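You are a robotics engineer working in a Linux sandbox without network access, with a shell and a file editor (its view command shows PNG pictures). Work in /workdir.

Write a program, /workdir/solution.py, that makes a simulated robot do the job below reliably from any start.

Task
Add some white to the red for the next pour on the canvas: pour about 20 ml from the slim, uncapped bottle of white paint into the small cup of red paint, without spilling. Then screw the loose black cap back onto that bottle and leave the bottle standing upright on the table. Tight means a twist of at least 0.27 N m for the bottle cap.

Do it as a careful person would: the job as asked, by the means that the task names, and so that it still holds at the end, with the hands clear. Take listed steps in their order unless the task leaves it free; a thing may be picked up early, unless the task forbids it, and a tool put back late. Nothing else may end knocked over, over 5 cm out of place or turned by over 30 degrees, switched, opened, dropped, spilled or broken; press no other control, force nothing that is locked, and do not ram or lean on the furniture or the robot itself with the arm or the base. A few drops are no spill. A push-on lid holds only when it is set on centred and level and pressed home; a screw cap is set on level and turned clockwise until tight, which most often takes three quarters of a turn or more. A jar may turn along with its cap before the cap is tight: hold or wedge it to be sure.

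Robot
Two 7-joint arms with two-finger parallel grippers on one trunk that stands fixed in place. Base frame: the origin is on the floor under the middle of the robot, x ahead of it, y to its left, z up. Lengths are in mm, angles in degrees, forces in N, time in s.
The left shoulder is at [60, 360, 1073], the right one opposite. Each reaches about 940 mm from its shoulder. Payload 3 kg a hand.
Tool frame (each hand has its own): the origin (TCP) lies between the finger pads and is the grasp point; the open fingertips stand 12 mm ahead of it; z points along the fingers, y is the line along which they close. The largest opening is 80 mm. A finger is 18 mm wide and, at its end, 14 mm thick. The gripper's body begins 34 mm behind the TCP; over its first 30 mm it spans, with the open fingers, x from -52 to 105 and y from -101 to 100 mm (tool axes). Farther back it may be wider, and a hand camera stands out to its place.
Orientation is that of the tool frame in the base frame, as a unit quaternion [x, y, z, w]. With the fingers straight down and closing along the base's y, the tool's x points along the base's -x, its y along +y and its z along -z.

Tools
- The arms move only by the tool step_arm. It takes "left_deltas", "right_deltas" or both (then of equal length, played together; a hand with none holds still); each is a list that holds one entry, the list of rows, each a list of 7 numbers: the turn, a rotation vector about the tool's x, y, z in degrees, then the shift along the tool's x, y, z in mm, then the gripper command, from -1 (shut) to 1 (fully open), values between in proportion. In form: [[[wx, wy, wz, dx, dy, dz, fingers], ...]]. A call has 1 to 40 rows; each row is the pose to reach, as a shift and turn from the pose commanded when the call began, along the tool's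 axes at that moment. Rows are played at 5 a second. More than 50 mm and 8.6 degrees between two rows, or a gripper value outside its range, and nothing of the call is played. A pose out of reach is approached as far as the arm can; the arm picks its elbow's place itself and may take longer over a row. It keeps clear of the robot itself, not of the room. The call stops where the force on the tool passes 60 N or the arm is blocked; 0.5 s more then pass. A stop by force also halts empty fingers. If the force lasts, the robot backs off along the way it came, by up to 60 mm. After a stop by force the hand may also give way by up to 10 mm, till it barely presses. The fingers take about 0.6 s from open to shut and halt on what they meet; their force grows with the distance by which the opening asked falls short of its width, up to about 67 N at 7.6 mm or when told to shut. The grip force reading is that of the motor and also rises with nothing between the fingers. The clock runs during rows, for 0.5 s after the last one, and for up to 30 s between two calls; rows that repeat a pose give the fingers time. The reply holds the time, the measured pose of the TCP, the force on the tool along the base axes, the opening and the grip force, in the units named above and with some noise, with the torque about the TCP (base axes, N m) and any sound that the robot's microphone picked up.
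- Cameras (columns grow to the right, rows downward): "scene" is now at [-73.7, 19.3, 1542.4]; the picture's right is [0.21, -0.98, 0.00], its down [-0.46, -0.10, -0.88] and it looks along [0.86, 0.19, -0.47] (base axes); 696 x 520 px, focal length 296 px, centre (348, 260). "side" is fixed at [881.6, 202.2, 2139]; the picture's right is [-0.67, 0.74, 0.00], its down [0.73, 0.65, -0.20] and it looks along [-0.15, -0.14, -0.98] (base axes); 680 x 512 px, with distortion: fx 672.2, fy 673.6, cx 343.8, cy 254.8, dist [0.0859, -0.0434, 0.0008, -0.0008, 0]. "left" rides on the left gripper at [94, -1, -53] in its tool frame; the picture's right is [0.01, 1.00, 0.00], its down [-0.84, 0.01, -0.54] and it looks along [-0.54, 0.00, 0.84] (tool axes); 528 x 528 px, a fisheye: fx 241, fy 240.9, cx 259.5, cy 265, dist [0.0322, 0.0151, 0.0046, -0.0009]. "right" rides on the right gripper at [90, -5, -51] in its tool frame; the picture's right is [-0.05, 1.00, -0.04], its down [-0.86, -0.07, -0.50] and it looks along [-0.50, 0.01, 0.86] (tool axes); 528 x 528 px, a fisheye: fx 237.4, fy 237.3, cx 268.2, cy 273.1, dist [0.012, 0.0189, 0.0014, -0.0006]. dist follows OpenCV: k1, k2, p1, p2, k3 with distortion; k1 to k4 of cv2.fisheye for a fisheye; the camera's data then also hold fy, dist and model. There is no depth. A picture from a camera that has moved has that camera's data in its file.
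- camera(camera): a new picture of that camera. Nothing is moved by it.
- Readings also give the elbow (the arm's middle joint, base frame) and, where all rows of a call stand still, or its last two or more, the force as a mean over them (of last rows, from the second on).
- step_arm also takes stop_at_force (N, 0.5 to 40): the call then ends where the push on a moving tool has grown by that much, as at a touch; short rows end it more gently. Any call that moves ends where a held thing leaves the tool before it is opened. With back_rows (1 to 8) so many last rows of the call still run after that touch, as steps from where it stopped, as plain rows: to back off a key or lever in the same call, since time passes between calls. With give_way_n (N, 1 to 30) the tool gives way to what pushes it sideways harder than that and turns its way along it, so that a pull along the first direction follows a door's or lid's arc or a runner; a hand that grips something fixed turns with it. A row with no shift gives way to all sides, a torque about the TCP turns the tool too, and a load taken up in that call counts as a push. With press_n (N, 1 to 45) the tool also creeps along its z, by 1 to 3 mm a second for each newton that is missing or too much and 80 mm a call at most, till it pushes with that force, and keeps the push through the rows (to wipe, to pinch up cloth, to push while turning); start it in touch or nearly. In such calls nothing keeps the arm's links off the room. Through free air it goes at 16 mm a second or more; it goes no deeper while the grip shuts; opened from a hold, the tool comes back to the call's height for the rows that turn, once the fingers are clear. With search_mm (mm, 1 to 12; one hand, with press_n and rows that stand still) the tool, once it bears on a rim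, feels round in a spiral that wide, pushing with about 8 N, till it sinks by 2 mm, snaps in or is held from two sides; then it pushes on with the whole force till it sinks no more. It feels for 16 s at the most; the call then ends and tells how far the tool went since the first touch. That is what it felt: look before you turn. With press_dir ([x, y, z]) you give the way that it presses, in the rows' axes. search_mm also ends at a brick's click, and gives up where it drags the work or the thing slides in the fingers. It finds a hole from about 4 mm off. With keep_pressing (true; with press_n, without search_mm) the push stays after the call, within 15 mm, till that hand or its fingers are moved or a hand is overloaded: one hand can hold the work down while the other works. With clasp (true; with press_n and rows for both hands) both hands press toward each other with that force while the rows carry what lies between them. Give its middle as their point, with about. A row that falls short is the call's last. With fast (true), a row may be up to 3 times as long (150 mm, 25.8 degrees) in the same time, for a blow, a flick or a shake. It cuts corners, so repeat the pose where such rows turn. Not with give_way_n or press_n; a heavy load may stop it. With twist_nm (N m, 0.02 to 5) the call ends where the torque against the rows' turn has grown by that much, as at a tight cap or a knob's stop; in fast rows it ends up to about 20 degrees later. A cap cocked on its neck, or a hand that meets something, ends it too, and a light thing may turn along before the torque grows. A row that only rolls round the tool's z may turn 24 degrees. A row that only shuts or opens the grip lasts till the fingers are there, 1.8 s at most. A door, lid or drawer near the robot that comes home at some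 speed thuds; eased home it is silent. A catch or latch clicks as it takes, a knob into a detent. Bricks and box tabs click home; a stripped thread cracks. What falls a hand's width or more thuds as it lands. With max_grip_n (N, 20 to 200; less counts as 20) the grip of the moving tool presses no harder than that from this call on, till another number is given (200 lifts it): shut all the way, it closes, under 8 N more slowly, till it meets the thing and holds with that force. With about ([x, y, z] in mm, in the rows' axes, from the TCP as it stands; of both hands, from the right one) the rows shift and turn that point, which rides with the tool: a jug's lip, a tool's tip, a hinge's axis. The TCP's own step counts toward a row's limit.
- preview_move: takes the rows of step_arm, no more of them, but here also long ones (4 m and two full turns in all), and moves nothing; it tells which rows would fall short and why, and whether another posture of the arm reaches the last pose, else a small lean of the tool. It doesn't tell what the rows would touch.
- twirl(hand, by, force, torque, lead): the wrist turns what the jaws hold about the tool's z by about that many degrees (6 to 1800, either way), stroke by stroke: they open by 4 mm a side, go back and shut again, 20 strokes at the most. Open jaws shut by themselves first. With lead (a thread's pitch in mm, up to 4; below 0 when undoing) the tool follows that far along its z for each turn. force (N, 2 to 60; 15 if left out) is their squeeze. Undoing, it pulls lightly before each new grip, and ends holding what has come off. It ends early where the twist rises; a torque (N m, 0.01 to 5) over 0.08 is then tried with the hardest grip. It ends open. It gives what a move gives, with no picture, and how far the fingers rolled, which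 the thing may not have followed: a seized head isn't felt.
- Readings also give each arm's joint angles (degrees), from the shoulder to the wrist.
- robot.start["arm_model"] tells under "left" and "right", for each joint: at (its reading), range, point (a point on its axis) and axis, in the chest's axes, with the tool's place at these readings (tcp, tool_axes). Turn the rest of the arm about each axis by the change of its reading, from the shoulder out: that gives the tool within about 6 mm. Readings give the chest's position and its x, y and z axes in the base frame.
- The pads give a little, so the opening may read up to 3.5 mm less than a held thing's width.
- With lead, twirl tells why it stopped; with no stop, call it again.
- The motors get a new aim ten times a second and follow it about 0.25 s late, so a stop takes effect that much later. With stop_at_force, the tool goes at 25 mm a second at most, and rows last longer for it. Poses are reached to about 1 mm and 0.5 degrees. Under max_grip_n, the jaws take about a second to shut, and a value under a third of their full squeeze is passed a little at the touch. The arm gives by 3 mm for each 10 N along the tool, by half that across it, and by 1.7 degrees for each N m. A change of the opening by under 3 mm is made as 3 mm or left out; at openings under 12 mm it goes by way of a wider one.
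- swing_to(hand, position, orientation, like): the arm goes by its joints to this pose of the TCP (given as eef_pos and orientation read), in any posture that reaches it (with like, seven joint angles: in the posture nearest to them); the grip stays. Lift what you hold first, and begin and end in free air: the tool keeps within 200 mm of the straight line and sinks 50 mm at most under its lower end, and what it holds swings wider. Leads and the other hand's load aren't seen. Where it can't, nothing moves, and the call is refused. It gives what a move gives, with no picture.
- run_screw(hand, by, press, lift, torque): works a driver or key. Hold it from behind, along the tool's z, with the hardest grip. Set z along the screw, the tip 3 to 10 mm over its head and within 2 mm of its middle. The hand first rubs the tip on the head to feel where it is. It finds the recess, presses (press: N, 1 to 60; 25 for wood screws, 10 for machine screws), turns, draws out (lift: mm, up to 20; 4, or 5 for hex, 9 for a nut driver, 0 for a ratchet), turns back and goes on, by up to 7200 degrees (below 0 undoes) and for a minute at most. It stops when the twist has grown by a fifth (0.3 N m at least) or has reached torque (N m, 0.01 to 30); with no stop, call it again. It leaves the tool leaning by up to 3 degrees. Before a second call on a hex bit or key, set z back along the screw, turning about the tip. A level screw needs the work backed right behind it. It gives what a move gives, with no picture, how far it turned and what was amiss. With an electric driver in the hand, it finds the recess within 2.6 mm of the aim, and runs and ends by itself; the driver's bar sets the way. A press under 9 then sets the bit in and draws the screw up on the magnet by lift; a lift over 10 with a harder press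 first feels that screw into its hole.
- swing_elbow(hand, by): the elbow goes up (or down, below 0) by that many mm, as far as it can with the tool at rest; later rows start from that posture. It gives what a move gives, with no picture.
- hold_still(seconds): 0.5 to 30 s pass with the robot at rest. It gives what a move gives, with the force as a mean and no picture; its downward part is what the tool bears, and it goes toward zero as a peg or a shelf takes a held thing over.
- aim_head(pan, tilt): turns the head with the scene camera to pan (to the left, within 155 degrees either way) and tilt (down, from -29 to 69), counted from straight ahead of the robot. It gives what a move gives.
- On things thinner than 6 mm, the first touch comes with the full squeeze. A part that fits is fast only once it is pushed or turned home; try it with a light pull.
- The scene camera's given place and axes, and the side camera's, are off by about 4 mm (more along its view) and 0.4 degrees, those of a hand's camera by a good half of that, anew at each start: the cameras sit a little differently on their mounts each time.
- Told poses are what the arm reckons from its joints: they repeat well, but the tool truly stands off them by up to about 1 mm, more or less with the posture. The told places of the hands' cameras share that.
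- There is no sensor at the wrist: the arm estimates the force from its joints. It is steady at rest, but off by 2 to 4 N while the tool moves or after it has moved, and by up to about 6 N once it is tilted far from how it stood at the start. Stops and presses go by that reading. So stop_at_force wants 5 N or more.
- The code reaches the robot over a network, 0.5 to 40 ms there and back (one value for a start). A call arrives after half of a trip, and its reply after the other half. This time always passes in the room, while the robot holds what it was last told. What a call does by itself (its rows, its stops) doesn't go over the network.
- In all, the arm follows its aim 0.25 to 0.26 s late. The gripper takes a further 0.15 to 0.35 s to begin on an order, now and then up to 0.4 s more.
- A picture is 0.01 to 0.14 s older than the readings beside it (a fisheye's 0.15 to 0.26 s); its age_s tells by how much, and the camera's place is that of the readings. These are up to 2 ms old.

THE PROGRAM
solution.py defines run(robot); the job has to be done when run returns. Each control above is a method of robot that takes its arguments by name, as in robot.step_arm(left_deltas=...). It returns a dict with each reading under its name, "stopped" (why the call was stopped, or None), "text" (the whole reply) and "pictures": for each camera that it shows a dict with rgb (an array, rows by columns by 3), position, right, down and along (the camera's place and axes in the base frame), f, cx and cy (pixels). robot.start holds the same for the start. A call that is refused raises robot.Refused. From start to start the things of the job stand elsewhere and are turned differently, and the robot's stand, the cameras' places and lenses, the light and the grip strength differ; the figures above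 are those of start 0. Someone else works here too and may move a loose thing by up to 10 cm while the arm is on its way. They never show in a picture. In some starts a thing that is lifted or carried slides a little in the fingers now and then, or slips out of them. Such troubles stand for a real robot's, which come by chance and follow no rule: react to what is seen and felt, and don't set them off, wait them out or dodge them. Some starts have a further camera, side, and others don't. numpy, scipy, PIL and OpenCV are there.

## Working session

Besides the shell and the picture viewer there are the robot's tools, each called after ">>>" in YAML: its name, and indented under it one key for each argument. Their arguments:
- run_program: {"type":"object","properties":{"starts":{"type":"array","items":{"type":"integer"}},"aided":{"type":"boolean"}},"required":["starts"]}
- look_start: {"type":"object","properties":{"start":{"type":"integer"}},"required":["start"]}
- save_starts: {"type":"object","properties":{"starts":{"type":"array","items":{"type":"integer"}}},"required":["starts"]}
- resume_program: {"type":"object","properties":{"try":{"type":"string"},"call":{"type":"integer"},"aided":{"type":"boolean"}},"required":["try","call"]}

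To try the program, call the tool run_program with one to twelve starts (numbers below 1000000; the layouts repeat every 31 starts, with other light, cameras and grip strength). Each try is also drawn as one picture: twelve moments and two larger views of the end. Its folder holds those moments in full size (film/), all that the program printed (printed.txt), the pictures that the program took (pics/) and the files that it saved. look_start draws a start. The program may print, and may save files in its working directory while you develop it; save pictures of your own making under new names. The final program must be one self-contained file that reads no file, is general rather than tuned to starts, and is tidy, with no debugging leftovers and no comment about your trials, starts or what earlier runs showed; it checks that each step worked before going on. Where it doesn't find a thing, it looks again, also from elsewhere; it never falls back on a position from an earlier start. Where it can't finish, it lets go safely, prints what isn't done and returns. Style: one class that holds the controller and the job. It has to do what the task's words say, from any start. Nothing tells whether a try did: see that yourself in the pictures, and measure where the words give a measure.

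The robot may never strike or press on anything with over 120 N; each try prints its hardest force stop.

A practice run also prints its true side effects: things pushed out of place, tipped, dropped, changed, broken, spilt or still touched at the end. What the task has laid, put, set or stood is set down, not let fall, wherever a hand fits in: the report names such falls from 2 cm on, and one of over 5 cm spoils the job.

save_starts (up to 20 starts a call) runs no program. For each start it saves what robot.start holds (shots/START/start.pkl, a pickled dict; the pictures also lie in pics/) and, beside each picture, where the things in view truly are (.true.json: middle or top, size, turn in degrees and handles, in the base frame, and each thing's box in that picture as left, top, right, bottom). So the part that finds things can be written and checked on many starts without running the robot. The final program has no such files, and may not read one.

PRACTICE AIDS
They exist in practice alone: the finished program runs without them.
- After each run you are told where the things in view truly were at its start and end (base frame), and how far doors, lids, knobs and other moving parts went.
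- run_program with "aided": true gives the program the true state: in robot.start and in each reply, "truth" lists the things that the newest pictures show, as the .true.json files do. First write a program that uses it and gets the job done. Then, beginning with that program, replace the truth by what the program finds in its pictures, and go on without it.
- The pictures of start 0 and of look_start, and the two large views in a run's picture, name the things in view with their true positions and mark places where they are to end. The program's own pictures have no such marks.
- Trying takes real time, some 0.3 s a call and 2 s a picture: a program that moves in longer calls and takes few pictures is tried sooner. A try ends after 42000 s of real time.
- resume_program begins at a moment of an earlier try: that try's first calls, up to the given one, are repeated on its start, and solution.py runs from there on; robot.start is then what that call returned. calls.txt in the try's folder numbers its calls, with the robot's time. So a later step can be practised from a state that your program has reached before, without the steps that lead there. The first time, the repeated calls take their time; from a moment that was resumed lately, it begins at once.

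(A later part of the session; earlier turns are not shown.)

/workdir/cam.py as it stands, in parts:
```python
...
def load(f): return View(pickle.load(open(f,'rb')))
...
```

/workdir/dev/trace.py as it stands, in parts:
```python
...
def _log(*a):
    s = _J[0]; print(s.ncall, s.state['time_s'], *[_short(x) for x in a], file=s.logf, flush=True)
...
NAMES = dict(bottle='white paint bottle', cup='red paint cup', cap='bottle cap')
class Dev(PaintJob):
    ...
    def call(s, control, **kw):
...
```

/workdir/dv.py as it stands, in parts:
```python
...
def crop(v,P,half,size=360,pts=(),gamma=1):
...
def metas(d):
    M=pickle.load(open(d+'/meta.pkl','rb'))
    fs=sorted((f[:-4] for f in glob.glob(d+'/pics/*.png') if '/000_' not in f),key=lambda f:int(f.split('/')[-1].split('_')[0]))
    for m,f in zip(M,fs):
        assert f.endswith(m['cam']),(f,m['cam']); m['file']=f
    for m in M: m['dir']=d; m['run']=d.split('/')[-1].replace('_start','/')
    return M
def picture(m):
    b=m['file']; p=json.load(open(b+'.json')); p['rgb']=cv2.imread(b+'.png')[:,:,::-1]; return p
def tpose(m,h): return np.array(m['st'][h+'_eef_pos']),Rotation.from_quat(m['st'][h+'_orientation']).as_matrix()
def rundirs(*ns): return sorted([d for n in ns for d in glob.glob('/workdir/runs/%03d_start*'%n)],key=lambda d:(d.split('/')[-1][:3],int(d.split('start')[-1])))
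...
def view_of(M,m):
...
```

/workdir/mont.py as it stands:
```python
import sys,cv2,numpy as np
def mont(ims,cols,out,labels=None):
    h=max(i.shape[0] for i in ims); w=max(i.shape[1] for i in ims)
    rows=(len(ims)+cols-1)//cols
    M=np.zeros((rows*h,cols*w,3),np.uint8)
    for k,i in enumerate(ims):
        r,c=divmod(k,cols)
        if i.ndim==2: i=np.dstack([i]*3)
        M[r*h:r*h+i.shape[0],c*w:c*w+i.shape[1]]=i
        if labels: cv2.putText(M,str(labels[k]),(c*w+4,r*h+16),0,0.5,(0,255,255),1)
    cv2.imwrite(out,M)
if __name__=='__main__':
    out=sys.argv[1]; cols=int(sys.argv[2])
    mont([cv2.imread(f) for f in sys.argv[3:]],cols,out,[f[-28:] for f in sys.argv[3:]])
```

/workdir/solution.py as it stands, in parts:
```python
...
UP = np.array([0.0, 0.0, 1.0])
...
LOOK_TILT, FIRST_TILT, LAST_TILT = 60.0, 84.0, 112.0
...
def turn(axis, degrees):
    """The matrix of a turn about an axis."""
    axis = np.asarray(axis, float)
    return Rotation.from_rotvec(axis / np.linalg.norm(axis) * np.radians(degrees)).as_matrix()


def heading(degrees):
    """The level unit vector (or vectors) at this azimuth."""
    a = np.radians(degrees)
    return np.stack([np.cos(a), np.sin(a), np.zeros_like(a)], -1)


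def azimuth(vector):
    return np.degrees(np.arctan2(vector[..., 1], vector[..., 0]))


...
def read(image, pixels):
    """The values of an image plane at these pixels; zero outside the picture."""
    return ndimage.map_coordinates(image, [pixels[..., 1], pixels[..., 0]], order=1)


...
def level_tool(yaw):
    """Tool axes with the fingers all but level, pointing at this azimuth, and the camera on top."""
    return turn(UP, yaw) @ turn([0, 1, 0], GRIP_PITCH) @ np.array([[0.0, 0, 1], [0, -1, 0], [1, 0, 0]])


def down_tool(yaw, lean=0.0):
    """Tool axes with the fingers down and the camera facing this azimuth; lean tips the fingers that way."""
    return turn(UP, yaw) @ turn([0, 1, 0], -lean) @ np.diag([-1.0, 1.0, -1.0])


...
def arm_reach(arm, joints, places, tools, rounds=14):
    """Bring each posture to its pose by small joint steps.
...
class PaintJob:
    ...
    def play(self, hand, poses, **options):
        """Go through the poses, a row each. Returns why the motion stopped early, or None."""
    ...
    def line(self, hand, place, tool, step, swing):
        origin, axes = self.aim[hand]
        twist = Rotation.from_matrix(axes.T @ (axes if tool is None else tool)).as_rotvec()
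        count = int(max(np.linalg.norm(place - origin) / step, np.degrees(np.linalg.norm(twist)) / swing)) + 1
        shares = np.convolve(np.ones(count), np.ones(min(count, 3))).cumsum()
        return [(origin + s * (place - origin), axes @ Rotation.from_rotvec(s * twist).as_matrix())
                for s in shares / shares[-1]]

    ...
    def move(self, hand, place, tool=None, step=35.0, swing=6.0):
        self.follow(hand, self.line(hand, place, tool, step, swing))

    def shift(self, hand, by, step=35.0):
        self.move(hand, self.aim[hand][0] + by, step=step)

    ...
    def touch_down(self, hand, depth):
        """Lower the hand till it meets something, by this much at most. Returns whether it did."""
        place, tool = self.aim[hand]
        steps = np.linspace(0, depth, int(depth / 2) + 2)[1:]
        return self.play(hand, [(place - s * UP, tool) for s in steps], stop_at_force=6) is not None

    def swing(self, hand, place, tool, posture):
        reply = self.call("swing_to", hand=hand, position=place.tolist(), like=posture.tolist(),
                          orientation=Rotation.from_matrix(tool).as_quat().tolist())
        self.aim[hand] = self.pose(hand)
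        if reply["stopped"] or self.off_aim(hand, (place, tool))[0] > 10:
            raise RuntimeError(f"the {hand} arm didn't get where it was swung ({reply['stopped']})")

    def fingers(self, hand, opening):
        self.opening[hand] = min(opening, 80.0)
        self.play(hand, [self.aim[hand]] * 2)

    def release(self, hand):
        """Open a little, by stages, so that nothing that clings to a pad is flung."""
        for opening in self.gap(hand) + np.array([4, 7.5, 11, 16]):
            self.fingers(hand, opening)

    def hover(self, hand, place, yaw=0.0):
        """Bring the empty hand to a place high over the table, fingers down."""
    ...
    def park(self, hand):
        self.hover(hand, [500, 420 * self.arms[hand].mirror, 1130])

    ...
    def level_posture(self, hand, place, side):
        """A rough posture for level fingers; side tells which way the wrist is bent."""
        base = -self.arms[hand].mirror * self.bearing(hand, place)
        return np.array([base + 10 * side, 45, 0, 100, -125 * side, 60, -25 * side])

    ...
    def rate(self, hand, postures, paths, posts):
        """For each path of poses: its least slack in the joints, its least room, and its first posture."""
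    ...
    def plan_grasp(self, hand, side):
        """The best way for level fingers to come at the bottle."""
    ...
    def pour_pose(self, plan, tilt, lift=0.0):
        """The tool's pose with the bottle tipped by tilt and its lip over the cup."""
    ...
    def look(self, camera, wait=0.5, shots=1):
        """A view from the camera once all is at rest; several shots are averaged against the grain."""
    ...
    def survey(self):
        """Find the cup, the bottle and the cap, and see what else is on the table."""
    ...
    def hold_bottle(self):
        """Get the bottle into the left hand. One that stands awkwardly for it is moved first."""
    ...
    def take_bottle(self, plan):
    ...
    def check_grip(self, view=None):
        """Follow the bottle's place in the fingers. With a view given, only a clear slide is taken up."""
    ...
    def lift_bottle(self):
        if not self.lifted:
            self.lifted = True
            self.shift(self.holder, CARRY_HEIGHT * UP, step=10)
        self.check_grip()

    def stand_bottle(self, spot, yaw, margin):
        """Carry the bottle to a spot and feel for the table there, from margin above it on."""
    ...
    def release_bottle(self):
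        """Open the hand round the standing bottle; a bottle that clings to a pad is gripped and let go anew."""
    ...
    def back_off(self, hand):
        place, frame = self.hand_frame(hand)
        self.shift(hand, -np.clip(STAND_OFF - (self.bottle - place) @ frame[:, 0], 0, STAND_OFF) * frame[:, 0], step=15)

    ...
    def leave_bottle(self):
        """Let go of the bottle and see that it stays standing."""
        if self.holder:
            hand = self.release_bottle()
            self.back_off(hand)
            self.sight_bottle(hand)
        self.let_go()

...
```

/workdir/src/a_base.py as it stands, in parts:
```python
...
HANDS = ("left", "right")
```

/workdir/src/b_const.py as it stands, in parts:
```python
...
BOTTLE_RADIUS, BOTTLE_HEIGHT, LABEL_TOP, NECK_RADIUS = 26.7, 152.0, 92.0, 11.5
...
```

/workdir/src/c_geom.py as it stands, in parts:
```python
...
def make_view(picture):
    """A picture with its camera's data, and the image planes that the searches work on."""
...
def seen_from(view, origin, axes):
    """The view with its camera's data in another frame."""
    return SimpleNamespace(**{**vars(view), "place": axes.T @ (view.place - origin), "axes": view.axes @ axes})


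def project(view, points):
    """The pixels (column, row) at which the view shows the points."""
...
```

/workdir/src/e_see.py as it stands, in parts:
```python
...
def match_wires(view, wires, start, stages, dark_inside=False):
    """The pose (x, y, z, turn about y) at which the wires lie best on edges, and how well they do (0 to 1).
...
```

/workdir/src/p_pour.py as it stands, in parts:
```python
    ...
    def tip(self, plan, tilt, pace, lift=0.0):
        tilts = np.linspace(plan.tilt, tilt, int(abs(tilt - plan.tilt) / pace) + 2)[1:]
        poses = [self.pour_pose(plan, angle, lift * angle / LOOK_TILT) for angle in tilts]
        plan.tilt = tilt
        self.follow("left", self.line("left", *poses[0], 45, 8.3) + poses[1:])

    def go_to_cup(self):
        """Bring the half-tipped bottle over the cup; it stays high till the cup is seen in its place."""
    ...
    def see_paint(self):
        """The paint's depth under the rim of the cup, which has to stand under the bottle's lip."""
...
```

>>> run_program:
  starts: [11]
  aided: true

```text
start 11: the program ran to its end; ended at 101 s after 53 calls; force stops 0; side effects: cup red was pushed out of place; picture: runs/021_start11/film.png
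truly, at the start (base frame, mm): white paint bottle middle [710.0, 51.0, 871.0], turned 130.0 degrees; red paint cup middle [793.0, 80.0, 821.0], turned 126.0 degrees; bottle cap middle [765.0, -193.0, 803.0], turned -153.0 degrees; scale tare button middle [883.0, -123.0, 814.0], slid to -0.0 (shut 0.0, open 2.0)
truly, at the end (base frame, mm): white paint bottle middle [791.0, -290.0, 871.0], turned 99.0 degrees; red paint cup middle [947.0, -100.0, 839.0], turned 118.0 degrees; scale tare button middle [883.0, -123.0, 814.0], slid to -0.0 (shut 0.0, open 2.0); scale middle [984.0, -135.0, 804.0], turned -129.0 degrees; bottle cap middle [765.0, -193.0, 803.0], turned -153.0 degrees; green paint cup middle [940.0, 63.0, 821.0], turned -92.0 degrees; green-tipped stir stick middle [932.0, 86.0, 842.0], turned 110.0 degrees; blue-tipped stir stick middle [1067.0, 8.0, 840.0], turned 133.0 degrees; blue paint cup middle [1082.0, -8.0, 821.0], turned -123.0 degrees; sponge middle [993.0, -403.0, 811.0]; clear mixing cup middle [1175.0, -232.0, 821.0], turned -148.0 degrees; clear mixing cup middle [1202.0, -87.0, 821.0], turned -106.0 degrees; spray bottle trigger middle [1098.0, -378.0, 961.0], turned to -0.0 degrees (shut 0.0, open 20.0); yellow paint cup middle [1203.0, 63.0, 821.0], turned -136.0 degrees; orange pot lid middle [1176.0, -326.0, 837.0], turned to -0.0 degrees (shut 0.0, open 130.0); yellow-tipped stir stick middle [1202.0, 88.0, 844.0], turned 92.0 degrees
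truly, parts that move: scale tare button slides from 0 (shut) to 2 (open) mm: -0 at the start, -0 to -0 on the way, -0 at the end; spray bottle trigger turns from 0 (shut) to 20 (open) degrees: -0 at the start, -0 to -0 on the way, -0 at the end; orange pot lid turns from 0 (shut) to 130 (open) degrees: -0 at the start, -0 to -0 on the way, -0 at the end
{'name': 'scale', 'centre': [984.0, -135.0, 804.0], 'size': [170.0, 220.0, 18.0], 'yaw': -129.0, 'tilt': 0, 'foot_top_z': [795.0, 813.0]} [937.37124231 -97.24077654 813.        ]
```

```bash
cd /workdir && cat > wv.py <<'E'
from dv import *
import sys
ims=[];lab=[]
for d in rundirs(*map(int,sys.argv[1:])):
    M=pickle.load(open(d+'/meta.pkl','rb'))
    fs=sorted((f for f in glob.glob(d+'/pics/*.png') if '/000_' not in f),key=lambda f:int(f.split('/')[-1].split('_')[0]))[-len(M):]
    for m,f in zip(M,fs):
        if m['tag'].startswith('W'): ims.append(cv2.imread(f)[200:480,60:480]); lab.append(d[-11:]+m['tag'])
mont(ims,2,'v/w.png',lab)
E
python wv.py 21
```

```text
(no output)
```

View /workdir/v/w.png

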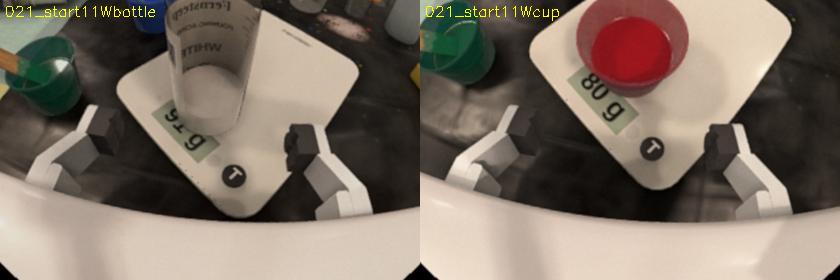

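```bash
cd /workdir && cat > dev/weigh.py <<'E'

class Weigh(Dev):
    def plan_pour(s, side):
        bearing = s.bearing("right", s.cup)
        plans = [SimpleNamespace(yaw=bearing - bend, way=bearing - bend + slant, tilt=0.0, lift=0, cost=0.05 * abs(bend - 30) + 0.4 * (slant - 50))
                 for bend in range(18, 64, 5) for slant in (50, 56, 62)]
        paths = [[s.pour_pose(plan, tilt) for tilt in np.linspace(0, LAST_TILT, 9)] for plan in plans]
        slack, room, _ = s.rate("right", [s.level_posture("right", s.cup, side)] * len(paths), paths, [])
        for plan, merit in zip(plans, s.merit(slack, room + 10)): plan.merit = merit
        p = max(plans, key=lambda plan: (plan.merit > 0, plan.merit - plan.cost)); _log('plan', p); return p
    def pic(s, cam, tag, wait=1.5):
        if wait: s.call('hold_still', seconds=wait)
        s.stack.append(tag); s.call('camera', camera=cam); s.stack.pop()
    def ft(s, n):
        t = s.T[NAMES[n]]; return np.array([*t['centre'][:2], t['foot_top_z'][0]], float)
    def transfer(s, name, dest, tag, stay=False):
        h = 'right'; height, pitch, opening = dict(bottle=(80, 4, 40), cup=(36, 24, 56))[name]
        b = s.ft(name)
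        tool = lambda p, bend: turn(UP, s.bearing(h, p) - bend) @ turn([0, 1, 0], pitch - 4) @ level_tool(0)
        R = tool(b, 15); g = b + height * UP; pre = g - 70 * R[:, 2]
        if s.aim[h][1][2, 2] < -0.7:
            q, _ = arm_reach(s.arms[h], s.level_posture(h, g, 1)[None], (pre + 200 * UP)[None], R[None], 30); s.swing(h, pre + 200 * UP, R, q[0])
        elif np.linalg.norm(s.aim[h][0] - pre) > 30: s.move(h, pre + 160 * UP, R)
        s.move(h, pre, R); s.play(h, s.line(h, g, None, 15, 3)); s.fingers(h, opening); s.play(h, s.line(h, g + 75 * UP, None, 12, 3))
        R2 = tool(dest, 15)
        s.play(h, s.line(h, dest + (height + 65) * UP, R2, 20, 3)); s.play(h, s.line(h, dest + (height + 10) * UP, R2, 15, 3)); s.touch_down(h, 20); s.release(h); s.fingers(h, 80)
        s.shift(h, -70 * R2[:, 2], step=15); s.pic(h, tag)
        if not stay: s.shift(h, 170 * UP)
    def read_on(s, plan, n=1):
        for _ in range(n):
            try: s.see_paint()
            except RuntimeError as e: _log('!', e)
            s.pic('left', 'G', 0)
    def ramp(s, plan, start, rise, dt):
        s.tip(plan, 84, 4); d0 = s.see_paint()[0]; s.tip(plan, start, 3); t = s.state['time_s']
        while plan.tilt < 106:
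            try: d = s.see_paint()[0]
            except RuntimeError as e: d = d0
            s.pic('left', 'G', 0)
            if d0 - d > rise: break
            if s.state['time_s'] - t > dt: s.tip(plan, plan.tilt + 1, 2); t = s.state['time_s']
    def back(s, plan):
        s.tip(plan, LOOK_TILT, 8); s.read_on(plan, 3); s.tip(plan, 0, 6)
        for w in (0.5, 2, 2, 3, 4): s.pic('right', 'level', w)
        s.pic('left', 'G', 0)
    def go(s):
        h = 'right'
        s.park('left'); s.hover(h, (680, -100, 1080)); s.look(h); s.call('aim_head', pan=0, tilt=40); s.pic('scene', '')
        sc = s.T['scale']; s.table = table = s.ft('cup')[2]
        ax = heading(sc['yaw'] + 90); ax = ax * np.sign(ax[0])
        spot = np.array([*sc['centre'][:2], sc['foot_top_z'][1]]) - 42 * ax; away = np.array([790, -345, table])
        s.transfer('bottle', spot, 'Wbottle', True); s.transfer('bottle', away, '')
        home = s.ft('cup'); s.transfer('cup', spot, 'Wcup')
        s.bottle, s.cup = s.ft('bottle'), s.ft('cup')
        s.take_bottle(s.plan_grasp(h, 1)); s.pic(h, 'level', 0.5); s.lift_bottle(); s.pic(h, 'level', 0.5)
        disp = spot - 50 * ax; sh = np.array([60, 360, table]); bearing = s.bearing('left', disp + [0, 150, 0])
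        p = sh + 735 * heading(bearing) + 215 * UP
        s.move('left', p, down_tool(azimuth(disp - p), 45))
        s.table = s.cup[2]; s.pic('left', 'G')
        plan = s.go_to_cup(); s.read_on(plan)
        if DRY: s.tip(plan, 0, 6)
        else: s.trial(plan)
        s.table = table; s.stand_bottle(s.bottle, s.grip_yaw, 22); s.pic(h, 'level', 0.5); s.release_bottle(); s.back_off(h); s.pic(h, 'side'); s.shift(h, 170 * UP)
        s.park('left'); s.pic('scene', '')
        s.transfer('cup', home, ''); s.transfer('bottle', spot, 'Wbottle2', True)
    def trial(s, plan):
        mode = int(abs(s.robot.start['pictures']['left']['cx']) * 10) % 4; _log('MODE', mode)
        if mode < 2: s.ramp(plan, 91, (2.5, 4.5)[mode], 1.9)
        else:
            s.tip(plan, 84, 4); s.tip(plan, (98, 100)[mode - 2], 2); s.read_on(plan, (9, 4)[mode - 2])
        last = plan.tilt; s.back(plan)
        s.tip(plan, 84, 6); s.tip(plan, last + 1, 2); s.read_on(plan, 5); s.back(plan)
def run(robot):
    j = Weigh(robot)
    try: j.go()
    except Exception: traceback.print_exc(limit=-4); _log(traceback.format_exc())
E
cat > mkw <<'E'
#!/bin/bash
cd /workdir; (for f in src/*.py; do if [ $f = src/p_pour.py ]; then sed 's/"left"/"right"/g' $f; else cat $f; fi; done; cat dev/trace.py dev/weigh.py; echo "DRY = $1") > solution.py
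E
chmod +x mkw; ./mkw True; python -c "import solution"; fc-list | grep -i "dejavu" | head -3; find / -name "DejaVuSans*.ttf" 2>/dev/null | head -3
```

```text
bash: fc-list: command not found
```

>>> run_program:
  starts: [11,42,27,2]
  aided: true

```text
start 11: the program ran to its end; ended at 219 s after 144 calls; force stops 0; side effects: the hand isn't clear of bottle white; picture: runs/022_start11/film.png
truly, at the start (base frame, mm): white paint bottle middle [710.0, 51.0, 871.0], turned 130.0 degrees; red paint cup middle [793.0, 80.0, 821.0], turned 126.0 degrees; bottle cap middle [765.0, -193.0, 803.0], turned -153.0 degrees; scale tare button middle [883.0, -123.0, 814.0], slid to -0.0 (shut 0.0, open 2.0)
truly, at the end (base frame, mm): white paint bottle middle [909.0, -98.0, 889.0], turned 127.0 degrees; red paint cup middle [806.0, 84.0, 821.0], turned 122.0 degrees; scale tare button middle [883.0, -123.0, 814.0], slid to -0.0 (shut 0.0, open 2.0); scale middle [984.0, -135.0, 804.0], turned -129.0 degrees; bottle cap middle [765.0, -193.0, 803.0], turned -153.0 degrees; green paint cup middle [940.0, 63.0, 821.0], turned -92.0 degrees; green-tipped stir stick middle [932.0, 86.0, 842.0], turned 110.0 degrees; blue-tipped stir stick middle [1067.0, 8.0, 840.0], turned 133.0 degrees; blue paint cup middle [1082.0, -8.0, 821.0], turned -123.0 degrees; sponge middle [993.0, -403.0, 811.0]; clear mixing cup middle [1175.0, -232.0, 821.0], turned -148.0 degrees; clear mixing cup middle [1202.0, -87.0, 821.0], turned -106.0 degrees; spray bottle trigger middle [1098.0, -378.0, 961.0], turned to -0.0 degrees (shut 0.0, open 20.0); orange pot lid middle [1176.0, -326.0, 837.0], turned to -0.0 degrees (shut 0.0, open 130.0); yellow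 paint cup middle [1203.0, 63.0, 821.0], turned -136.0 degrees; orange-lidded pot middle [1177.0, -326.0, 815.0], turned -54.0 degrees
truly, parts that move: scale tare button slides from 0 (shut) to 2 (open) mm: -0 at the start, -0 to -0 on the way, -0 at the end; spray bottle trigger turns from 0 (shut) to 20 (open) degrees: -0 at the start, -0 to -0 on the way, -0 at the end; orange pot lid turns from 0 (shut) to 130 (open) degrees: -0 at the start, -0 to -0 on the way, -0 at the end; purple pot lid turns from 0 (shut) to 130 (open) degrees: -0 at the start, -0 to -0 on the way, -0 at the end

start 42: the program ran to its end; ended at 58 s after 36 calls; force stops 0; side effects: the hand isn't clear of bottle white; picture: runs/022_start42/film.png
truly, at the start (base frame, mm): white paint bottle middle [710.0, 51.0, 871.0], turned 130.0 degrees; red paint cup middle [793.0, 80.0, 821.0], turned 126.0 degrees; bottle cap middle [765.0, -193.0, 803.0], turned -153.0 degrees; scale tare button middle [883.0, -123.0, 814.0], slid to -0.0 (shut 0.0, open 2.0)
truly, at the end (base frame, mm): white paint bottle middle [949.0, -112.0, 889.0], turned 111.0 degrees; red paint cup middle [793.0, 80.0, 821.0], turned 126.0 degrees; scale middle [984.0, -135.0, 804.0], turned -129.0 degrees; scale tare button middle [883.0, -123.0, 814.0], slid to -0.0 (shut 0.0, open 2.0); blue-tipped stir stick middle [1067.0, 8.0, 840.0], turned 133.0 degrees; blue paint cup middle [1082.0, -8.0, 821.0], turned -123.0 degrees; green paint cup middle [940.0, 63.0, 821.0], turned -92.0 degrees; green-tipped stir stick middle [932.0, 86.0, 842.0], turned 110.0 degrees; bottle cap middle [765.0, -193.0, 803.0], turned -153.0 degrees; clear mixing cup middle [1202.0, -88.0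, 821.0], turned -106.0 degrees; clear mixing cup middle [1175.0, -232.0, 821.0], turned -148.0 degrees; spray bottle trigger middle [1098.0, -378.0, 961.0], turned to -0.0 degrees (shut 0.0, open 20.0); sponge middle [993.0, -404.0, 811.0]; orange pot lid middle [1176.0, -327.0, 837.0], turned to -0.0 degrees (shut 0.0, open 130.0); yellow paint cup middle [1203.0, 63.0, 821.0], turned -136.0 degrees; yellow-tipped stir stick middle [1202.0, 88.0, 844.0], turned 92.0 degrees
truly, parts that move: scale tare button slides from 0 (shut) to 2 (open) mm: -0 at the start, -0 to -0 on the way, -0 at the end; spray bottle trigger turns from 0 (shut) to 20 (open) degrees: -0 at the start, -0 to -0 on the way, -0 at the end; orange pot lid turns from 0 (shut) to 130 (open) degrees: -0 at the start, -0 to -0 on the way, -0 at the end
Traceback (most recent call last):
  File "solution.py", line 1362, in transfer
    s.shift(h, -70 * R2[:, 2], step=15); s.pic(h, tag)
    ~~~~~~~^^^^^^^^^^^^^^^^^^^^^^^^^^^^
  File "solution.py", line 583, in shift
    self.move(hand, self.aim[hand][0] + by, step=step)
    ~~~~~~~~~^^^^^^^^^^^^^^^^^^^^^^^^^^^^^^^^^^^^^^^^^
  File "solution.py", line 580, in move
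    self.follow(hand, self.line(hand, place, tool, step, swing))
    ~~~~~~~~~~~^^^^^^^^^^^^^^^^^^^^^^^^^^^^^^^^^^^^^^^^^^^^^^^^^
  File "solution.py", line 577, in follow
    raise RuntimeError(f"the {hand} hand didn't get where it was sent ({stopped or 'out of reach'})")
RuntimeError: the right hand didn't get where it was sent (out of reach)

start 27: the program ran to its end; ended at 221 s after 144 calls; force stops 0; side effects: none; picture: runs/022_start27/film.png
truly, at the start (base frame, mm): white paint bottle middle [778.0, -66.0, 872.0], turned 60.0 degrees; red paint cup middle [769.0, 34.0, 821.0], turned 58.0 degrees; bottle cap middle [786.0, -261.0, 803.0], turned -90.0 degrees
truly, at the end (base frame, mm): white paint bottle middle [946.0, -215.0, 890.0], turned 50.0 degrees; red paint cup middle [775.0, 34.0, 821.0], turned 58.0 degrees; scale tare button middle [891.0, -258.0, 814.0], slid to -0.0 (shut 0.0, open 2.0); bottle cap middle [786.0, -261.0, 803.0], turned -90.0 degrees; scale middle [987.0, -223.0, 804.0], turned -103.0 degrees; green-tipped stir stick middle [963.0, -62.0, 843.0], turned 159.0 degrees; green paint cup middle [986.0, -70.0, 821.0], turned -43.0 degrees; sponge middle [909.0, -416.0, 811.0]; blue-tipped stir stick middle [1099.0, -30.0, 841.0], turned -144.0 degrees; blue paint cup middle [1116.0, -18.0, 821.0], turned -40.0 degrees; clear mixing cup middle [1177.0, -275.0, 821.0], turned -113.0 degrees; orange pot lid middle [1175.0, -395.0, 837.0], turned to -0.0 degrees (shut 0.0, open 130.0); spray bottle trigger middle [1134.0, -450.0, 962.0], turned to -0.0 degrees (shut 0.0, open 20.0); orange-lidded pot middle [1176.0, -396.0, 815.0], turned -122.0 degrees; water spray bottle middle [1124.0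, -477.0, 900.0], turned -110.0 degrees; clear mixing cup middle [1261.0, -184.0, 821.0], turned -67.0 degrees
truly, parts that move: scale tare button slides from 0 (shut) to 2 (open) mm: -0 at the start, -0 to -0 on the way, -0 at the end; spray bottle trigger turns from 0 (shut) to 20 (open) degrees: -0 at the start, -0 to -0 on the way, -0 at the end; orange pot lid turns from 0 (shut) to 130 (open) degrees: -0 at the start, -0 to -0 on the way, -0 at the end; purple pot lid turns from 0 (shut) to 130 (open) degrees: -0 at the start, -0 to -0 on the way, -0 at the end

start 2: the program ran to its end; ended at 100 s after 60 calls; force stops 1, the hardest at 117 N; side effects: cup red was pushed out of place; picture: runs/022_start2/film.png
truly, at the start (base frame, mm): white paint bottle middle [828.0, 34.0, 879.0], turned 110.0 degrees; red paint cup middle [752.0, 157.0, 829.0], turned -95.0 degrees; bottle cap middle [745.0, -256.0, 811.0], turned -66.0 degrees
truly, at the end (base frame, mm): white paint bottle middle [781.0, -348.0, 879.0], turned 81.0 degrees; red paint cup middle [944.0, -280.0, 847.0], turned -127.0 degrees; bottle cap middle [745.0, -256.0, 811.0], turned -66.0 degrees; scale tare button middle [885.0, -324.0, 822.0], slid to -0.0 (shut 0.0, open 2.0); sponge middle [883.0, -444.0, 819.0]; scale middle [980.0, -285.0, 812.0], turned -101.0 degrees; green-tipped stir stick middle [935.0, -32.0, 851.0], turned 124.0 degrees; green paint cup middle [948.0, -52.0, 829.0], turned -78.0 degrees; spray bottle trigger middle [1112.0, -428.0, 970.0], turned to -0.0 degrees (shut 0.0, open 20.0)
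truly, parts that move: scale tare button slides from 0 (shut) to 2 (open) mm: -0 at the start, -0 to -0 on the way, -0 at the end; spray bottle trigger turns from 0 (shut) to 20 (open) degrees: -0 at the start, -0 to -0 on the way, -0 at the end; orange pot lid turns from 0 (shut) to 130 (open) degrees: -0 at the start, -0 to -0 on the way, -0 at the end
Traceback (most recent call last):
  File "solution.py", line 1295, in g
    try: r = f(*a, **k)
             ~^^^^^^^^^
  File "solution.py", line 928, in take_bottle
    self.sight_bottle(hand, strict=not found_again)
    ~~~~~~~~~~~~~~~~~^^^^^^^^^^^^^^^^^^^^^^^^^^^^^^
  File "solution.py", line 1295, in g
    try: r = f(*a, **k)
             ~^^^^^^^^^
  File "solution.py", line 881, in sight_bottle
    raise RuntimeError("the bottle doesn't stand where it was seen")
RuntimeError: the bottle doesn't stand where it was seen
```

```bash
cd /workdir && W=260 ./lg 22 2 | sed 's/cap\[.*//' | tail -22 | cut -c1-240; W=200 ./lg 22 11 "plan|step_arm|pic .* left" | cut -c1-200; cat > disp.py <<'E'
from dv import *
def display(M,m,k=2):
    v=make_view(picture(m)); sc=m['truth']['scale']; ax=heading(sc['yaw']+90); ax=ax*np.sign(ax[0]); lf=np.cross(UP,ax)
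    c=np.array([*sc['centre'][:2],sc['foot_top_z'][1]])
    P=c+np.arange(-62,-112,-1/k)[:,None,None]*ax+np.arange(55,-40,-1/k)[None,:,None]*lf
    px=project(v,P).astype(np.float32)
    return cv2.remap(v.rgb[:,:,::-1].astype(np.uint8),px[...,0],px[...,1],cv2.INTER_CUBIC)
if __name__=='__main__':
    import sys
    ims=[]
    for d in rundirs(int(sys.argv[1])):
        M=metas(d)
        ims+=[display(M,m) for m in M if m['tag'][:1] in('W','G')]
    mont(ims,5,'v/w.png')
E
python disp.py 22
```

```text
60 100.2   = find_standing ([769.3 -343.6 800] 0.11)
60 100.2   = find_standing ([784.2 -349.8 800] 0.65)
60 100.2 ! take_bottle RuntimeError("the bottle doesn't stand where it was seen")
60 100.2 Traceback (most recent call last):
  File "solution.py", line 1410, in run
    try: j.go()
         ~~~~^^
  File "solution.py", line 1390, in go
    s.take_bottle(s.plan_grasp(h, 1)); s.pic(h, 'level', 0.5); s.lift_bottle(); s.pic(h, 'level', 0.5)
    ~~~~~~~~~~~~~^^^^^^^^^^^^^^^^^^^^
  File "solution.py", line 1295, in g
    try: r = f(*a, **k)
             ~^^^^^^^^^
  File "solution.py", line 928, in take_bottle
    self.sight_bottle(hand, strict=not found_again)
    ~~~~~~~~~~~~~~~~~^^^^^^^^^^^^^^^^^^^^^^^^^^^^^^
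  File "solution.py", line 1295, in g
    try: r = f(*a, **k)
             ~^^^^^^^^^
  File "solution.py", line 881, in sight_bottle
    raise RuntimeError("the bottle doesn't stand where it was seen")
RuntimeError: the bottle doesn't stand where it was seen
15 28.3      step_arm ["stopped in row 8 (right hand): FORCE [949.9 -110.1 894.2] [-2 0.2 2.1] 50.50
30 51.4      step_arm ["stopped in row 3 (right hand): FORCE [790.8 -345.6 893.8] [-0.7 -0.4 2.7] 50.50
46 79.6      step_arm ['right hand out of reach, approached as far as the arm can: row 4 (row 4: joint 2 at its end (1 is at the shoulder); short by 14 '] [948.4 -110.5 886] [-1.6 0.2 -1.5] 60.50
47 81.5      step_arm ['right hand out of reach, approached as far as the arm can: row 7 (row 7: joint 2 at its end (1 is at the shoulder); short by 5 m'] [947.1 -111.5 877.9] [-1.4 0.6 -2] 60.50
56 93.3   = plan_grasp {merit=25 hand=right side=1 yaw=-32.82}
83 121.4 pic 14 r118 left [756.9 125.8 1010] 80 bottle[790, -345, 951] t0 cup[950, -111, 839] t0 cap[765, -193, 803] t0
83 121.4 plan {yaw=-7.36 way=54.64 tilt=0 lift=0 cost=5.15 merit=15.23}
91 130.4 pic 17 r156 left [756.9 125.6 1010] 80 bottle[907, -177, 915] t60 cup[950, -111, 839] t0 cap[765, -193, 803] t0
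95 140.5      step_arm ["stopped in row 14 (right hand): FORCE [788.4 -344.8 855.3] [-1.4 1.2 -0.5] 50.20
114 165.9      step_arm ['right hand out of reach, approached as far as the arm can: row 6 (row 6: the arm is stretched; short by 8 mm and 0 degrees)'] [937.4 -110.9 852.3] [-2.4 -0.5 -2.2] 80
119 176.9      step_arm ["stopped in row 6 (right hand): FORCE [793.2 80 835.9] [-1.6 -0.7 1.1] 60.80
136 208.4      step_arm ["stopped in row 8 (right hand): FORCE [949.9 -109.2 894.2] [-1.5 -1.2 -1] 50.50
```

View /workdir/v/w.png

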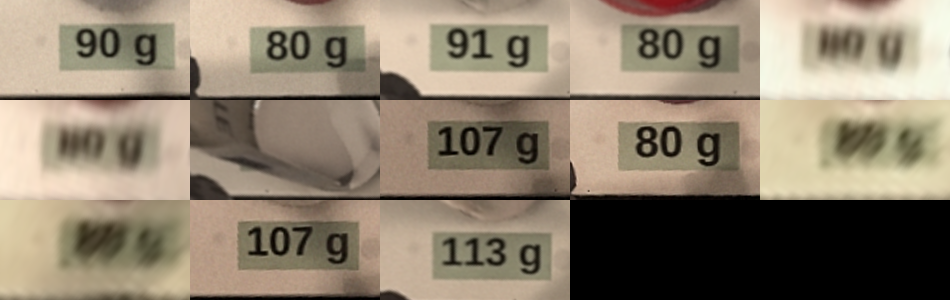

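```bash
cd /workdir && W=230 ./lg 22 2 "step_arm|swing" | grep -v FORCE; W=230 ./lg 22 42 "step_arm|swing"; cat > t13.py <<'E'
from disp import *
ims=[]
for d in rundirs(22):
    M=metas(d)
    ims+=[display(M,m) for m in M if m['tag'] in('see_paint','go_to_cup')]
mont(ims,5,'v/w.png')
E
python t13.py
```

```text
46 83.3      step_arm ['the right forearm leant on something, up to 138 N', 'stops so far: 1', 'stopped in row 6 (right hand): the arm was blocked (forearm on something outside); the commanded pose is now the measured one'] [940.1
47 84.4      step_arm ['the right forearm leant on something, up to 40 N', 'stops so far: 2, the hardest at 117 N', 'stopped in row 1 (right hand): the force on the tool passed its limit at 117 N (the readings are from after the s
48 85.7      step_arm ['the right wrist leant on something, up to 7 N', 'stops so far: 2, the hardest at 117 N'] [939.7 -279.5 874] [0.5 0.2 1.4] 68.60
49 86.7      step_arm ['the right wrist leant on something, up to 6 N', 'stops so far: 2, the hardest at 117 N'] [939.7 -278.8 874] [0.5 0.8 1.8] 71.90
50 87.6      step_arm ['stops so far: 2, the hardest at 117 N'] [939.6 -278.9 873.9] [0.5 0.7 1.9] 75.90
51 88.7      step_arm ['stops so far: 2, the hardest at 117 N'] [939.6 -278.9 873.9] [0.4 0.7 1.8] 79.90
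52 89.6      step_arm ['stops so far: 2, the hardest at 117 N'] [939.6 -278.9 873.9] [0.5 0.7 1.7] 79.90
53 91.5      step_arm ['stops so far: 2, the hardest at 117 N'] [876.6 -268.6 902.5] [1.2 1.5 -0.5] 79.90
56 95.6      step_arm ['stops so far: 2, the hardest at 117 N'] [875.8 -269.4 1071.8] [-0.9 -0.2 0.2] 79.90
57 97.7      swing_to ['stops so far: 2, the hardest at 117 N'] [688.9 -299.7 1069.6] [2 -1.1 0.9] 79.90
58 99.2      step_arm ['stops so far: 2, the hardest at 117 N'] [689.3 -299.2 989.5] [1 -0.7 0.8] 79.90
15 28.4      step_arm ['right hand out of reach, approached as far as the arm can: row 5 (row 5: joint 5 at its end (1 is at the shoulder); short by 3 m'] [949.9 -108.6 896.2] [-2 -4.1 -1.5] 50
28 46.1      step_arm ['right hand out of reach, approached as far as the arm can: row 1 (row 1: joint 4 at its end (1 is at the shoulder); short by 5 m'] [949 -110.5 967] [-0.4 -3.3 -4.5] 50.10
29 46.8      step_arm ['right hand out of reach, approached as far as the arm can: row 1 (row 1: joint 4 at its end (1 is at the shoulder); short by 4 m'] [949.3 -111.9 966.5] [-0.9 -4.3 -2.4] 50.10
36 57.5      step_arm ['right hand out of reach, approached as far as the arm can: row 2 (row 2: joint 4 at its end (1 is at the shoulder); short by 11 '] [947 -110.5 946.4] [-1.3 -4.5 -2] 80
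    self.follow(hand, self.line(hand, place, tool, step, swing))
```

View /workdir/v/w.png

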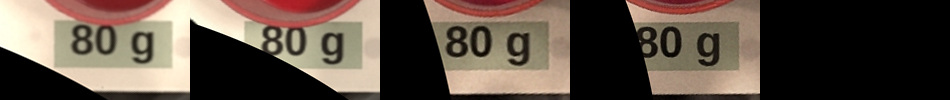

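```bash
cd /workdir && grep -l "leant\|out of reach" runs/019*/log.txt runs/020*/log.txt; cat > t14.py <<'E'
from dv import *
ims=[];lab=[]
for d in rundirs(20):
    M=metas(d); print(M[0]['run'],[int(min(m['st'][h+'_elbow'][2] for m in M)) for h in HANDS],[int(min(m['st'][h+'_joint angles'][3] for m in M)) for h in HANDS],end='; ')
    G=[m for m in M if m['cam']=='left' and m['tag']=='check_grip']
    t0=[m for m in M if m['tag']=='see_paint'][-1]['st']['time_s']
    a=[m for m in G if m['st']['time_s']<t0][-1]; B=[m for m in G if m['st']['time_s']>t0]
    if d.split('start')[-1] in ('2','3','16','22'):
        for m in (a,B[0],B[1],B[-1]):
            v=view_of(M,m); p,R=tpose(m,'left'); ims.append(crop(v,p-30*UP,75,280,gamma=0.8)); lab.append('%s %.0f'%(m['run'],m['st']['time_s']-t0))
mont(ims,4,'v/b1.png',lab)
E
python t14.py
```

```text
020/0 [1068, 1201] [43, 60]; 020/2 [1091, 1255] [54, 71]; 020/3 [1096, 1206] [55, 55]; 020/4 [1132, 1177] [66, 55]; 020/7 [1086, 1329] [52, 84]; 020/11 [1171, 1231] [81, 64]; 020/12 [1092, 1182] [52, 59]; 020/16 [1118, 1212] [62, 58]; 020/20 [1134, 1176] [67, 55]; 020/22 [1202, 1212] [89, 57]; 020/25 [1106, 1199] [57, 57]; 020/27 [1061, 1249] [46, 76]; 
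```

View /workdir/v/b1.png

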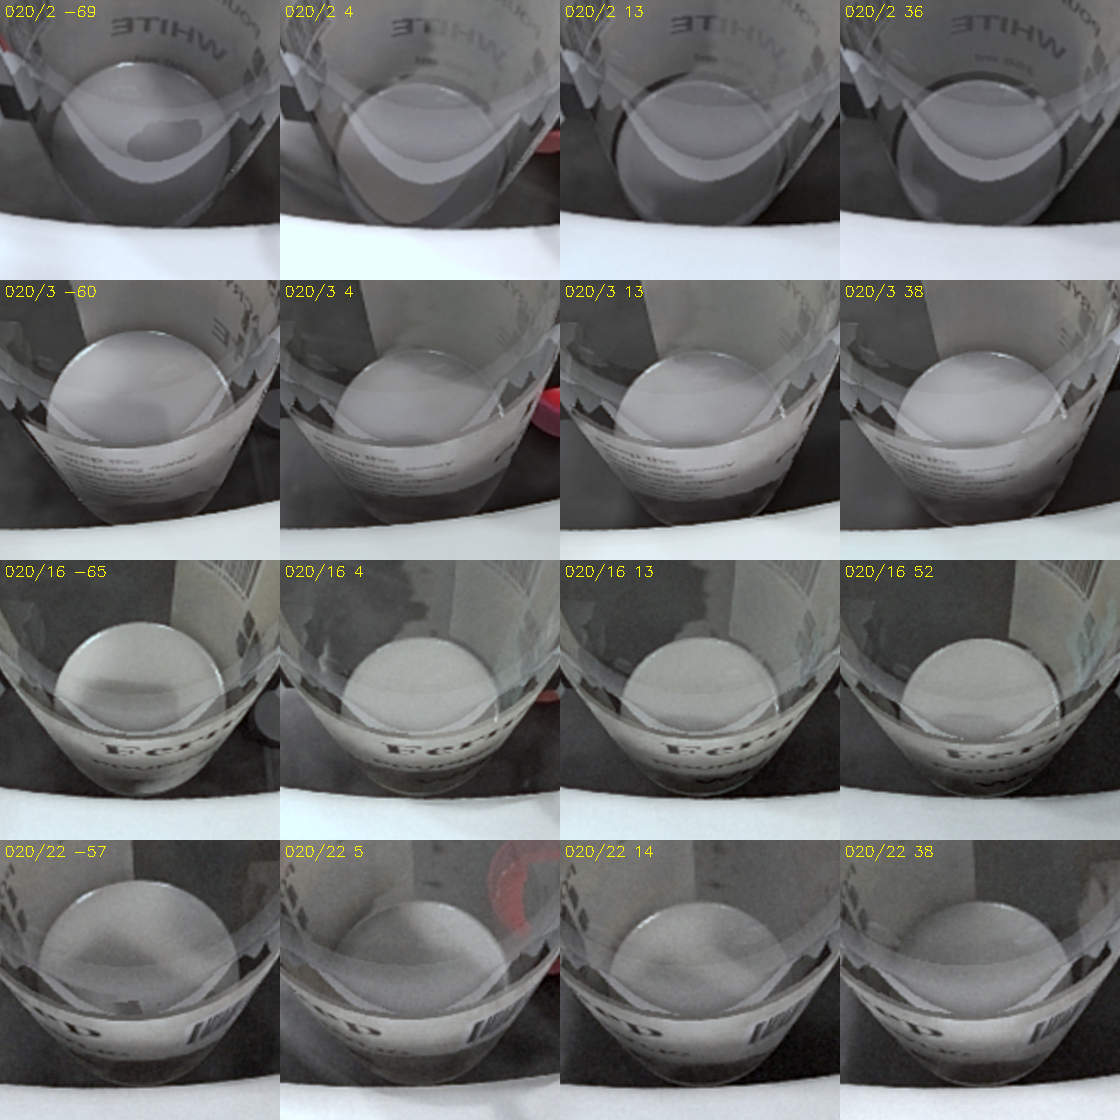

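```bash
cd /workdir && cat > t15.py <<'E'
from dv import *
V=[]
for d in rundirs(20,19,22):
    M=metas(d); P=[m for m in M if m['tag']=='see_paint']
    t0=P[0]['st']['time_s'] if P and '020' in d else 1e9
    for i,m in enumerate(M[:-1]):
        if m['tag'] in('check_grip','level','grip_bottle') and sum(x['run']==m['run'] for x in V)<9:
            h=m['cam']; p,R=tpose(m,h); v=seen_from(view_of(M,m),p,R@level_tool(0).T); j=M[i+1]['job']; del v.red
            v.rgb=v.rgb.astype(np.float16)
            if m['tag']=='grip_bottle': continue
            V.append(dict(run=m['run'],after=m['st']['time_s']>t0,v=v,mouth=j['mouth'],lean=j['lean'],t=m['st']['time_s']))
pickle.dump(V,open('v/levels.pkl','wb')); print(len(V))
E
python t15.py; cat > t16.py <<'E'
from dv import *
V=pickle.load(open('v/levels.pkl','rb'))
R=25.6
def level(view,mouth,lean):
    out=heading(np.linspace(-100,100,60)); wires=(R*out,np.cross(UP,out))
    start=mouth-turn([0,1,0],lean)@((BOTTLE_HEIGHT-25)*UP)
    pose,score=match_wires(view,wires,[*start,0],[((2,1,20,0),(1,0.5,0.5,1)),((1,0.4,1.5,0),(0.2,0.2,0.15,1))])
    return pose[:3]-mouth+BOTTLE_HEIGHT*UP,score,pose[:3]
last=None
for x in V:
    if x['run']!=last: print('\n',x['run'],end=': '); last=x['run']; af=False
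    if x['after'] and not af: print('||',end=' '); af=True
    p,s,q=level(x['v'],x['mouth'],x['lean']); print('%.1f(%.1f %.2f)'%(p[2],q[0],s),end=' ')
E
python t16.py
```

```text
145

 019/1: 27.2(2.8 0.80) 28.3(1.4 0.72) 25.1(4.7 0.79) 27.8(2.5 0.80) 27.5(2.4 0.69) 
 019/3: 28.1(3.3 0.89) 28.2(3.3 0.89) 28.1(2.0 0.93) 29.1(1.9 0.91) 
 019/4: 27.8(2.8 0.80) 25.0(5.0 0.82) 27.5(3.5 0.57) 28.5(1.6 0.51) 27.6(2.8 0.75) 28.0(2.8 0.76) 28.5(2.9 0.75) 26.5(4.8 0.77) 26.8(4.3 0.71) 
 019/5: 32.8(3.2 0.82) 33.1(2.9 0.82) 31.8(4.5 0.63) 33.8(2.8 0.62) 38.6(0.2 0.51) 
 019/9: 32.7(2.8 0.77) 30.7(4.2 0.74) 33.8(2.2 0.66) 33.2(2.8 0.69) 37.3(0.8 0.59) 
 019/14: 27.0(3.5 0.87) 25.7(4.5 0.86) 25.4(4.3 0.48) 25.7(3.7 0.51) 26.6(3.6 0.87) 23.7(5.6 0.77) 
 019/20: 31.4(2.1 0.86) 31.2(2.1 0.84) 32.9(1.1 0.65) 33.4(0.9 0.55) 31.5(2.1 0.85) 31.7(1.9 0.86) 31.0(2.2 0.87) 31.3(1.9 0.87) 31.3(1.9 0.87) 
 019/28: 26.0(3.3 0.68) 25.0(4.3 0.70) 26.1(3.0 0.49) 24.5(4.4 0.66) 25.9(3.3 0.69) 
 019/29: 30.7(1.9 0.73) 26.3(3.7 0.72) 25.3(4.3 0.60) 26.2(4.8 0.69) 24.8(5.8 0.79) 25.5(4.2 0.68) 
 019/30: 33.5(1.6 0.80) 32.6(2.2 0.81) 33.5(1.6 0.78) 33.4(1.6 0.78) 32.5(1.4 0.70) 
 020/0: 28.1(6.1 0.66) 29.8(5.2 0.70) || 16.9(3.0 0.37) 18.1(2.2 0.38) 18.4(2.1 0.55) 17.7(2.4 0.52) 17.1(1.8 0.51) 17.1(5.0 0.57) 18.0(4.2 0.53) 
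 020/2: 24.9(3.4 0.83) 25.6(2.9 0.83) || 13.0(1.9 0.78) 12.8(2.4 0.77) 11.6(2.9 0.78) 
 020/3: 28.5(3.2 0.85) 28.8(3.2 0.85) || 12.4(1.4 0.51) 14.6(3.7 0.63) 14.8(3.2 0.76) 
 020/4: 26.3(3.9 0.82) 26.6(3.4 0.82) || 14.8(3.9 0.37) 16.2(2.3 0.41) 15.1(2.0 0.63) 14.7(2.5 0.68) 13.7(3.0 0.68) 
 020/7: 27.0(5.0 0.81) 29.2(3.4 0.83) || 3.5(1.6 0.85) 3.5(1.2 0.84) 3.5(1.9 0.88) 4.5(1.1 0.84) 
 020/11: 25.7(1.6 0.75) 23.6(3.2 0.79) || 10.0(1.4 0.57) 11.0(0.6 0.74) 12.1(0.2 0.65) 
 020/12: 29.1(3.2 0.88) 29.6(2.7 0.90) 30.7(1.9 0.88) 28.5(4.7 0.78) 30.0(3.0 0.75) || 17.1(3.1 0.70) 16.7(3.4 0.57) 17.0(3.0 0.63) 17.3(3.7 0.66) 
 020/16: 25.4(2.9 0.92) 23.3(4.2 0.96) || 9.9(4.9 0.89) 6.7(7.0 0.93) 9.7(3.7 0.94) 8.5(5.3 0.94) 
 020/20: 32.0(3.3 0.90) 31.8(3.4 0.88) || 19.0(2.9 0.47) 18.8(1.3 0.52) 18.0(3.6 0.81) 18.0(3.4 0.82) 17.8(3.5 0.82) 
 020/22: 31.3(4.5 0.95) 32.0(3.8 0.94) || 17.8(4.0 0.59) 18.0(4.5 0.83) 17.9(3.6 0.63) 
 020/25: 32.6(2.5 0.86) 34.6(0.2 0.81) || 17.6(2.8 0.75) 17.9(3.0 0.77) 17.4(2.8 0.80) 20.3(0.8 0.73) 20.0(0.7 0.73) 
 020/27: 30.1(5.0 0.82) 32.3(3.0 0.79) || 18.4(1.6 0.59) 18.7(1.6 0.64) 17.4(2.0 0.69) 
 022/11: 23.0(4.9 0.71) 23.0(4.9 0.72) 24.5(4.3 0.73) 24.2(4.3 0.73) 23.3(2.7 0.53) 
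 022/27: 32.4(1.9 0.86) 32.8(1.5 0.86) 32.2(1.9 0.87) 31.8(2.3 0.89) 31.5(1.9 0.80) 
```

```bash
cd /workdir && python - <<'E'
s=open('dev/weigh.py').read()
a=s.index("    def plan_pour"); b=s.index("    def pic")
s=s[:a]+s[b:]
a=s.index("    def read_on")
s=s[:a]+'''    def read_on(s, n=1):
        for _ in range(n):
            try: d = s.see_paint()[0]
            except RuntimeError as e: _log('!', e); d = 99
        return d
    def ramp(s, plan, start, rise, dt):
        s.tip(plan, 84, 4); d0 = s.see_paint()[0]; s.tip(plan, start, 3); t = s.state['time_s']
        while plan.tilt < 105:
            if d0 - s.read_on() > rise: break
            if s.state['time_s'] - t > dt: s.tip(plan, plan.tilt + 1, 2); t = s.state['time_s']
    def back(s, plan):
        s.tip(plan, LOOK_TILT, 8); s.read_on(2); s.tip(plan, 0, 6)
        for w in (0.5, 2, 3, 4): s.pic('left', 'level', w)
    def go(s):
        h = 'right'
        s.survey(); s.hold_bottle(); s.lift_bottle(); plan = s.go_to_cup(); s.read_on()
        mode = int(abs(s.robot.start['pictures']['left']['cx']) * 10) % 6; _log('MODE', mode)
        s.ramp(plan, 91, (2.0, 3.2, 4.2)[mode % 3], 1.9); last = plan.tilt; s.back(plan)
        if mode >= 3 or mode == 0:
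            s.tip(plan, 84, 6); s.tip(plan, last + 1, 3); s.read_on(3); s.tip(plan, last + 2, 3); s.read_on(3); s.back(plan)
        s.stand_bottle(np.array([760, -150, s.table]), 0, 22); s.check_grip(); s.leave_bottle()
        s.hover(h, (680, -100, 1080)); s.look(h)
        sc = s.T['scale']; ax = heading(sc['yaw'] + 90); ax = ax * np.sign(ax[0])
        spot = np.array([*sc['centre'][:2], sc['foot_top_z'][1]]) - 45 * ax
        s.transfer('bottle', spot, 'Wbottle', True); s.transfer('bottle', np.array([780, -345, s.table]), ''); s.transfer('cup', spot, 'Wcup')
        s.park(h); s.pic(h, '', 0)
def run(robot):
    j = Weigh(robot)
    try: j.go()
    except Exception: traceback.print_exc(limit=-2); _log(traceback.format_exc())
'''
s=s.replace("s.release(h); s.fingers(h, 80)\n","""s.release(h)
        for _ in range(4):
            s.pic(h, '', 0)
            if abs((s.ft(name) - s.pose(h)[0]) @ R2[:, 1]) < 4.5: break
            _log('STUCK', name); s.fingers(h, opening); s.release(h)
        s.fingers(h, 80)
""").replace("s.shift(h, -70 * R2[:, 2], step=15)","s.play(h, s.line(h, s.aim[h][0] - 70 * R2[:, 2], None, 15, 3))")
open('dev/weigh.py','w').write(s)
E
cat src/*.py dev/trace.py dev/weigh.py > solution.py; python -c "import solution"
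```

```text
(no output)
```

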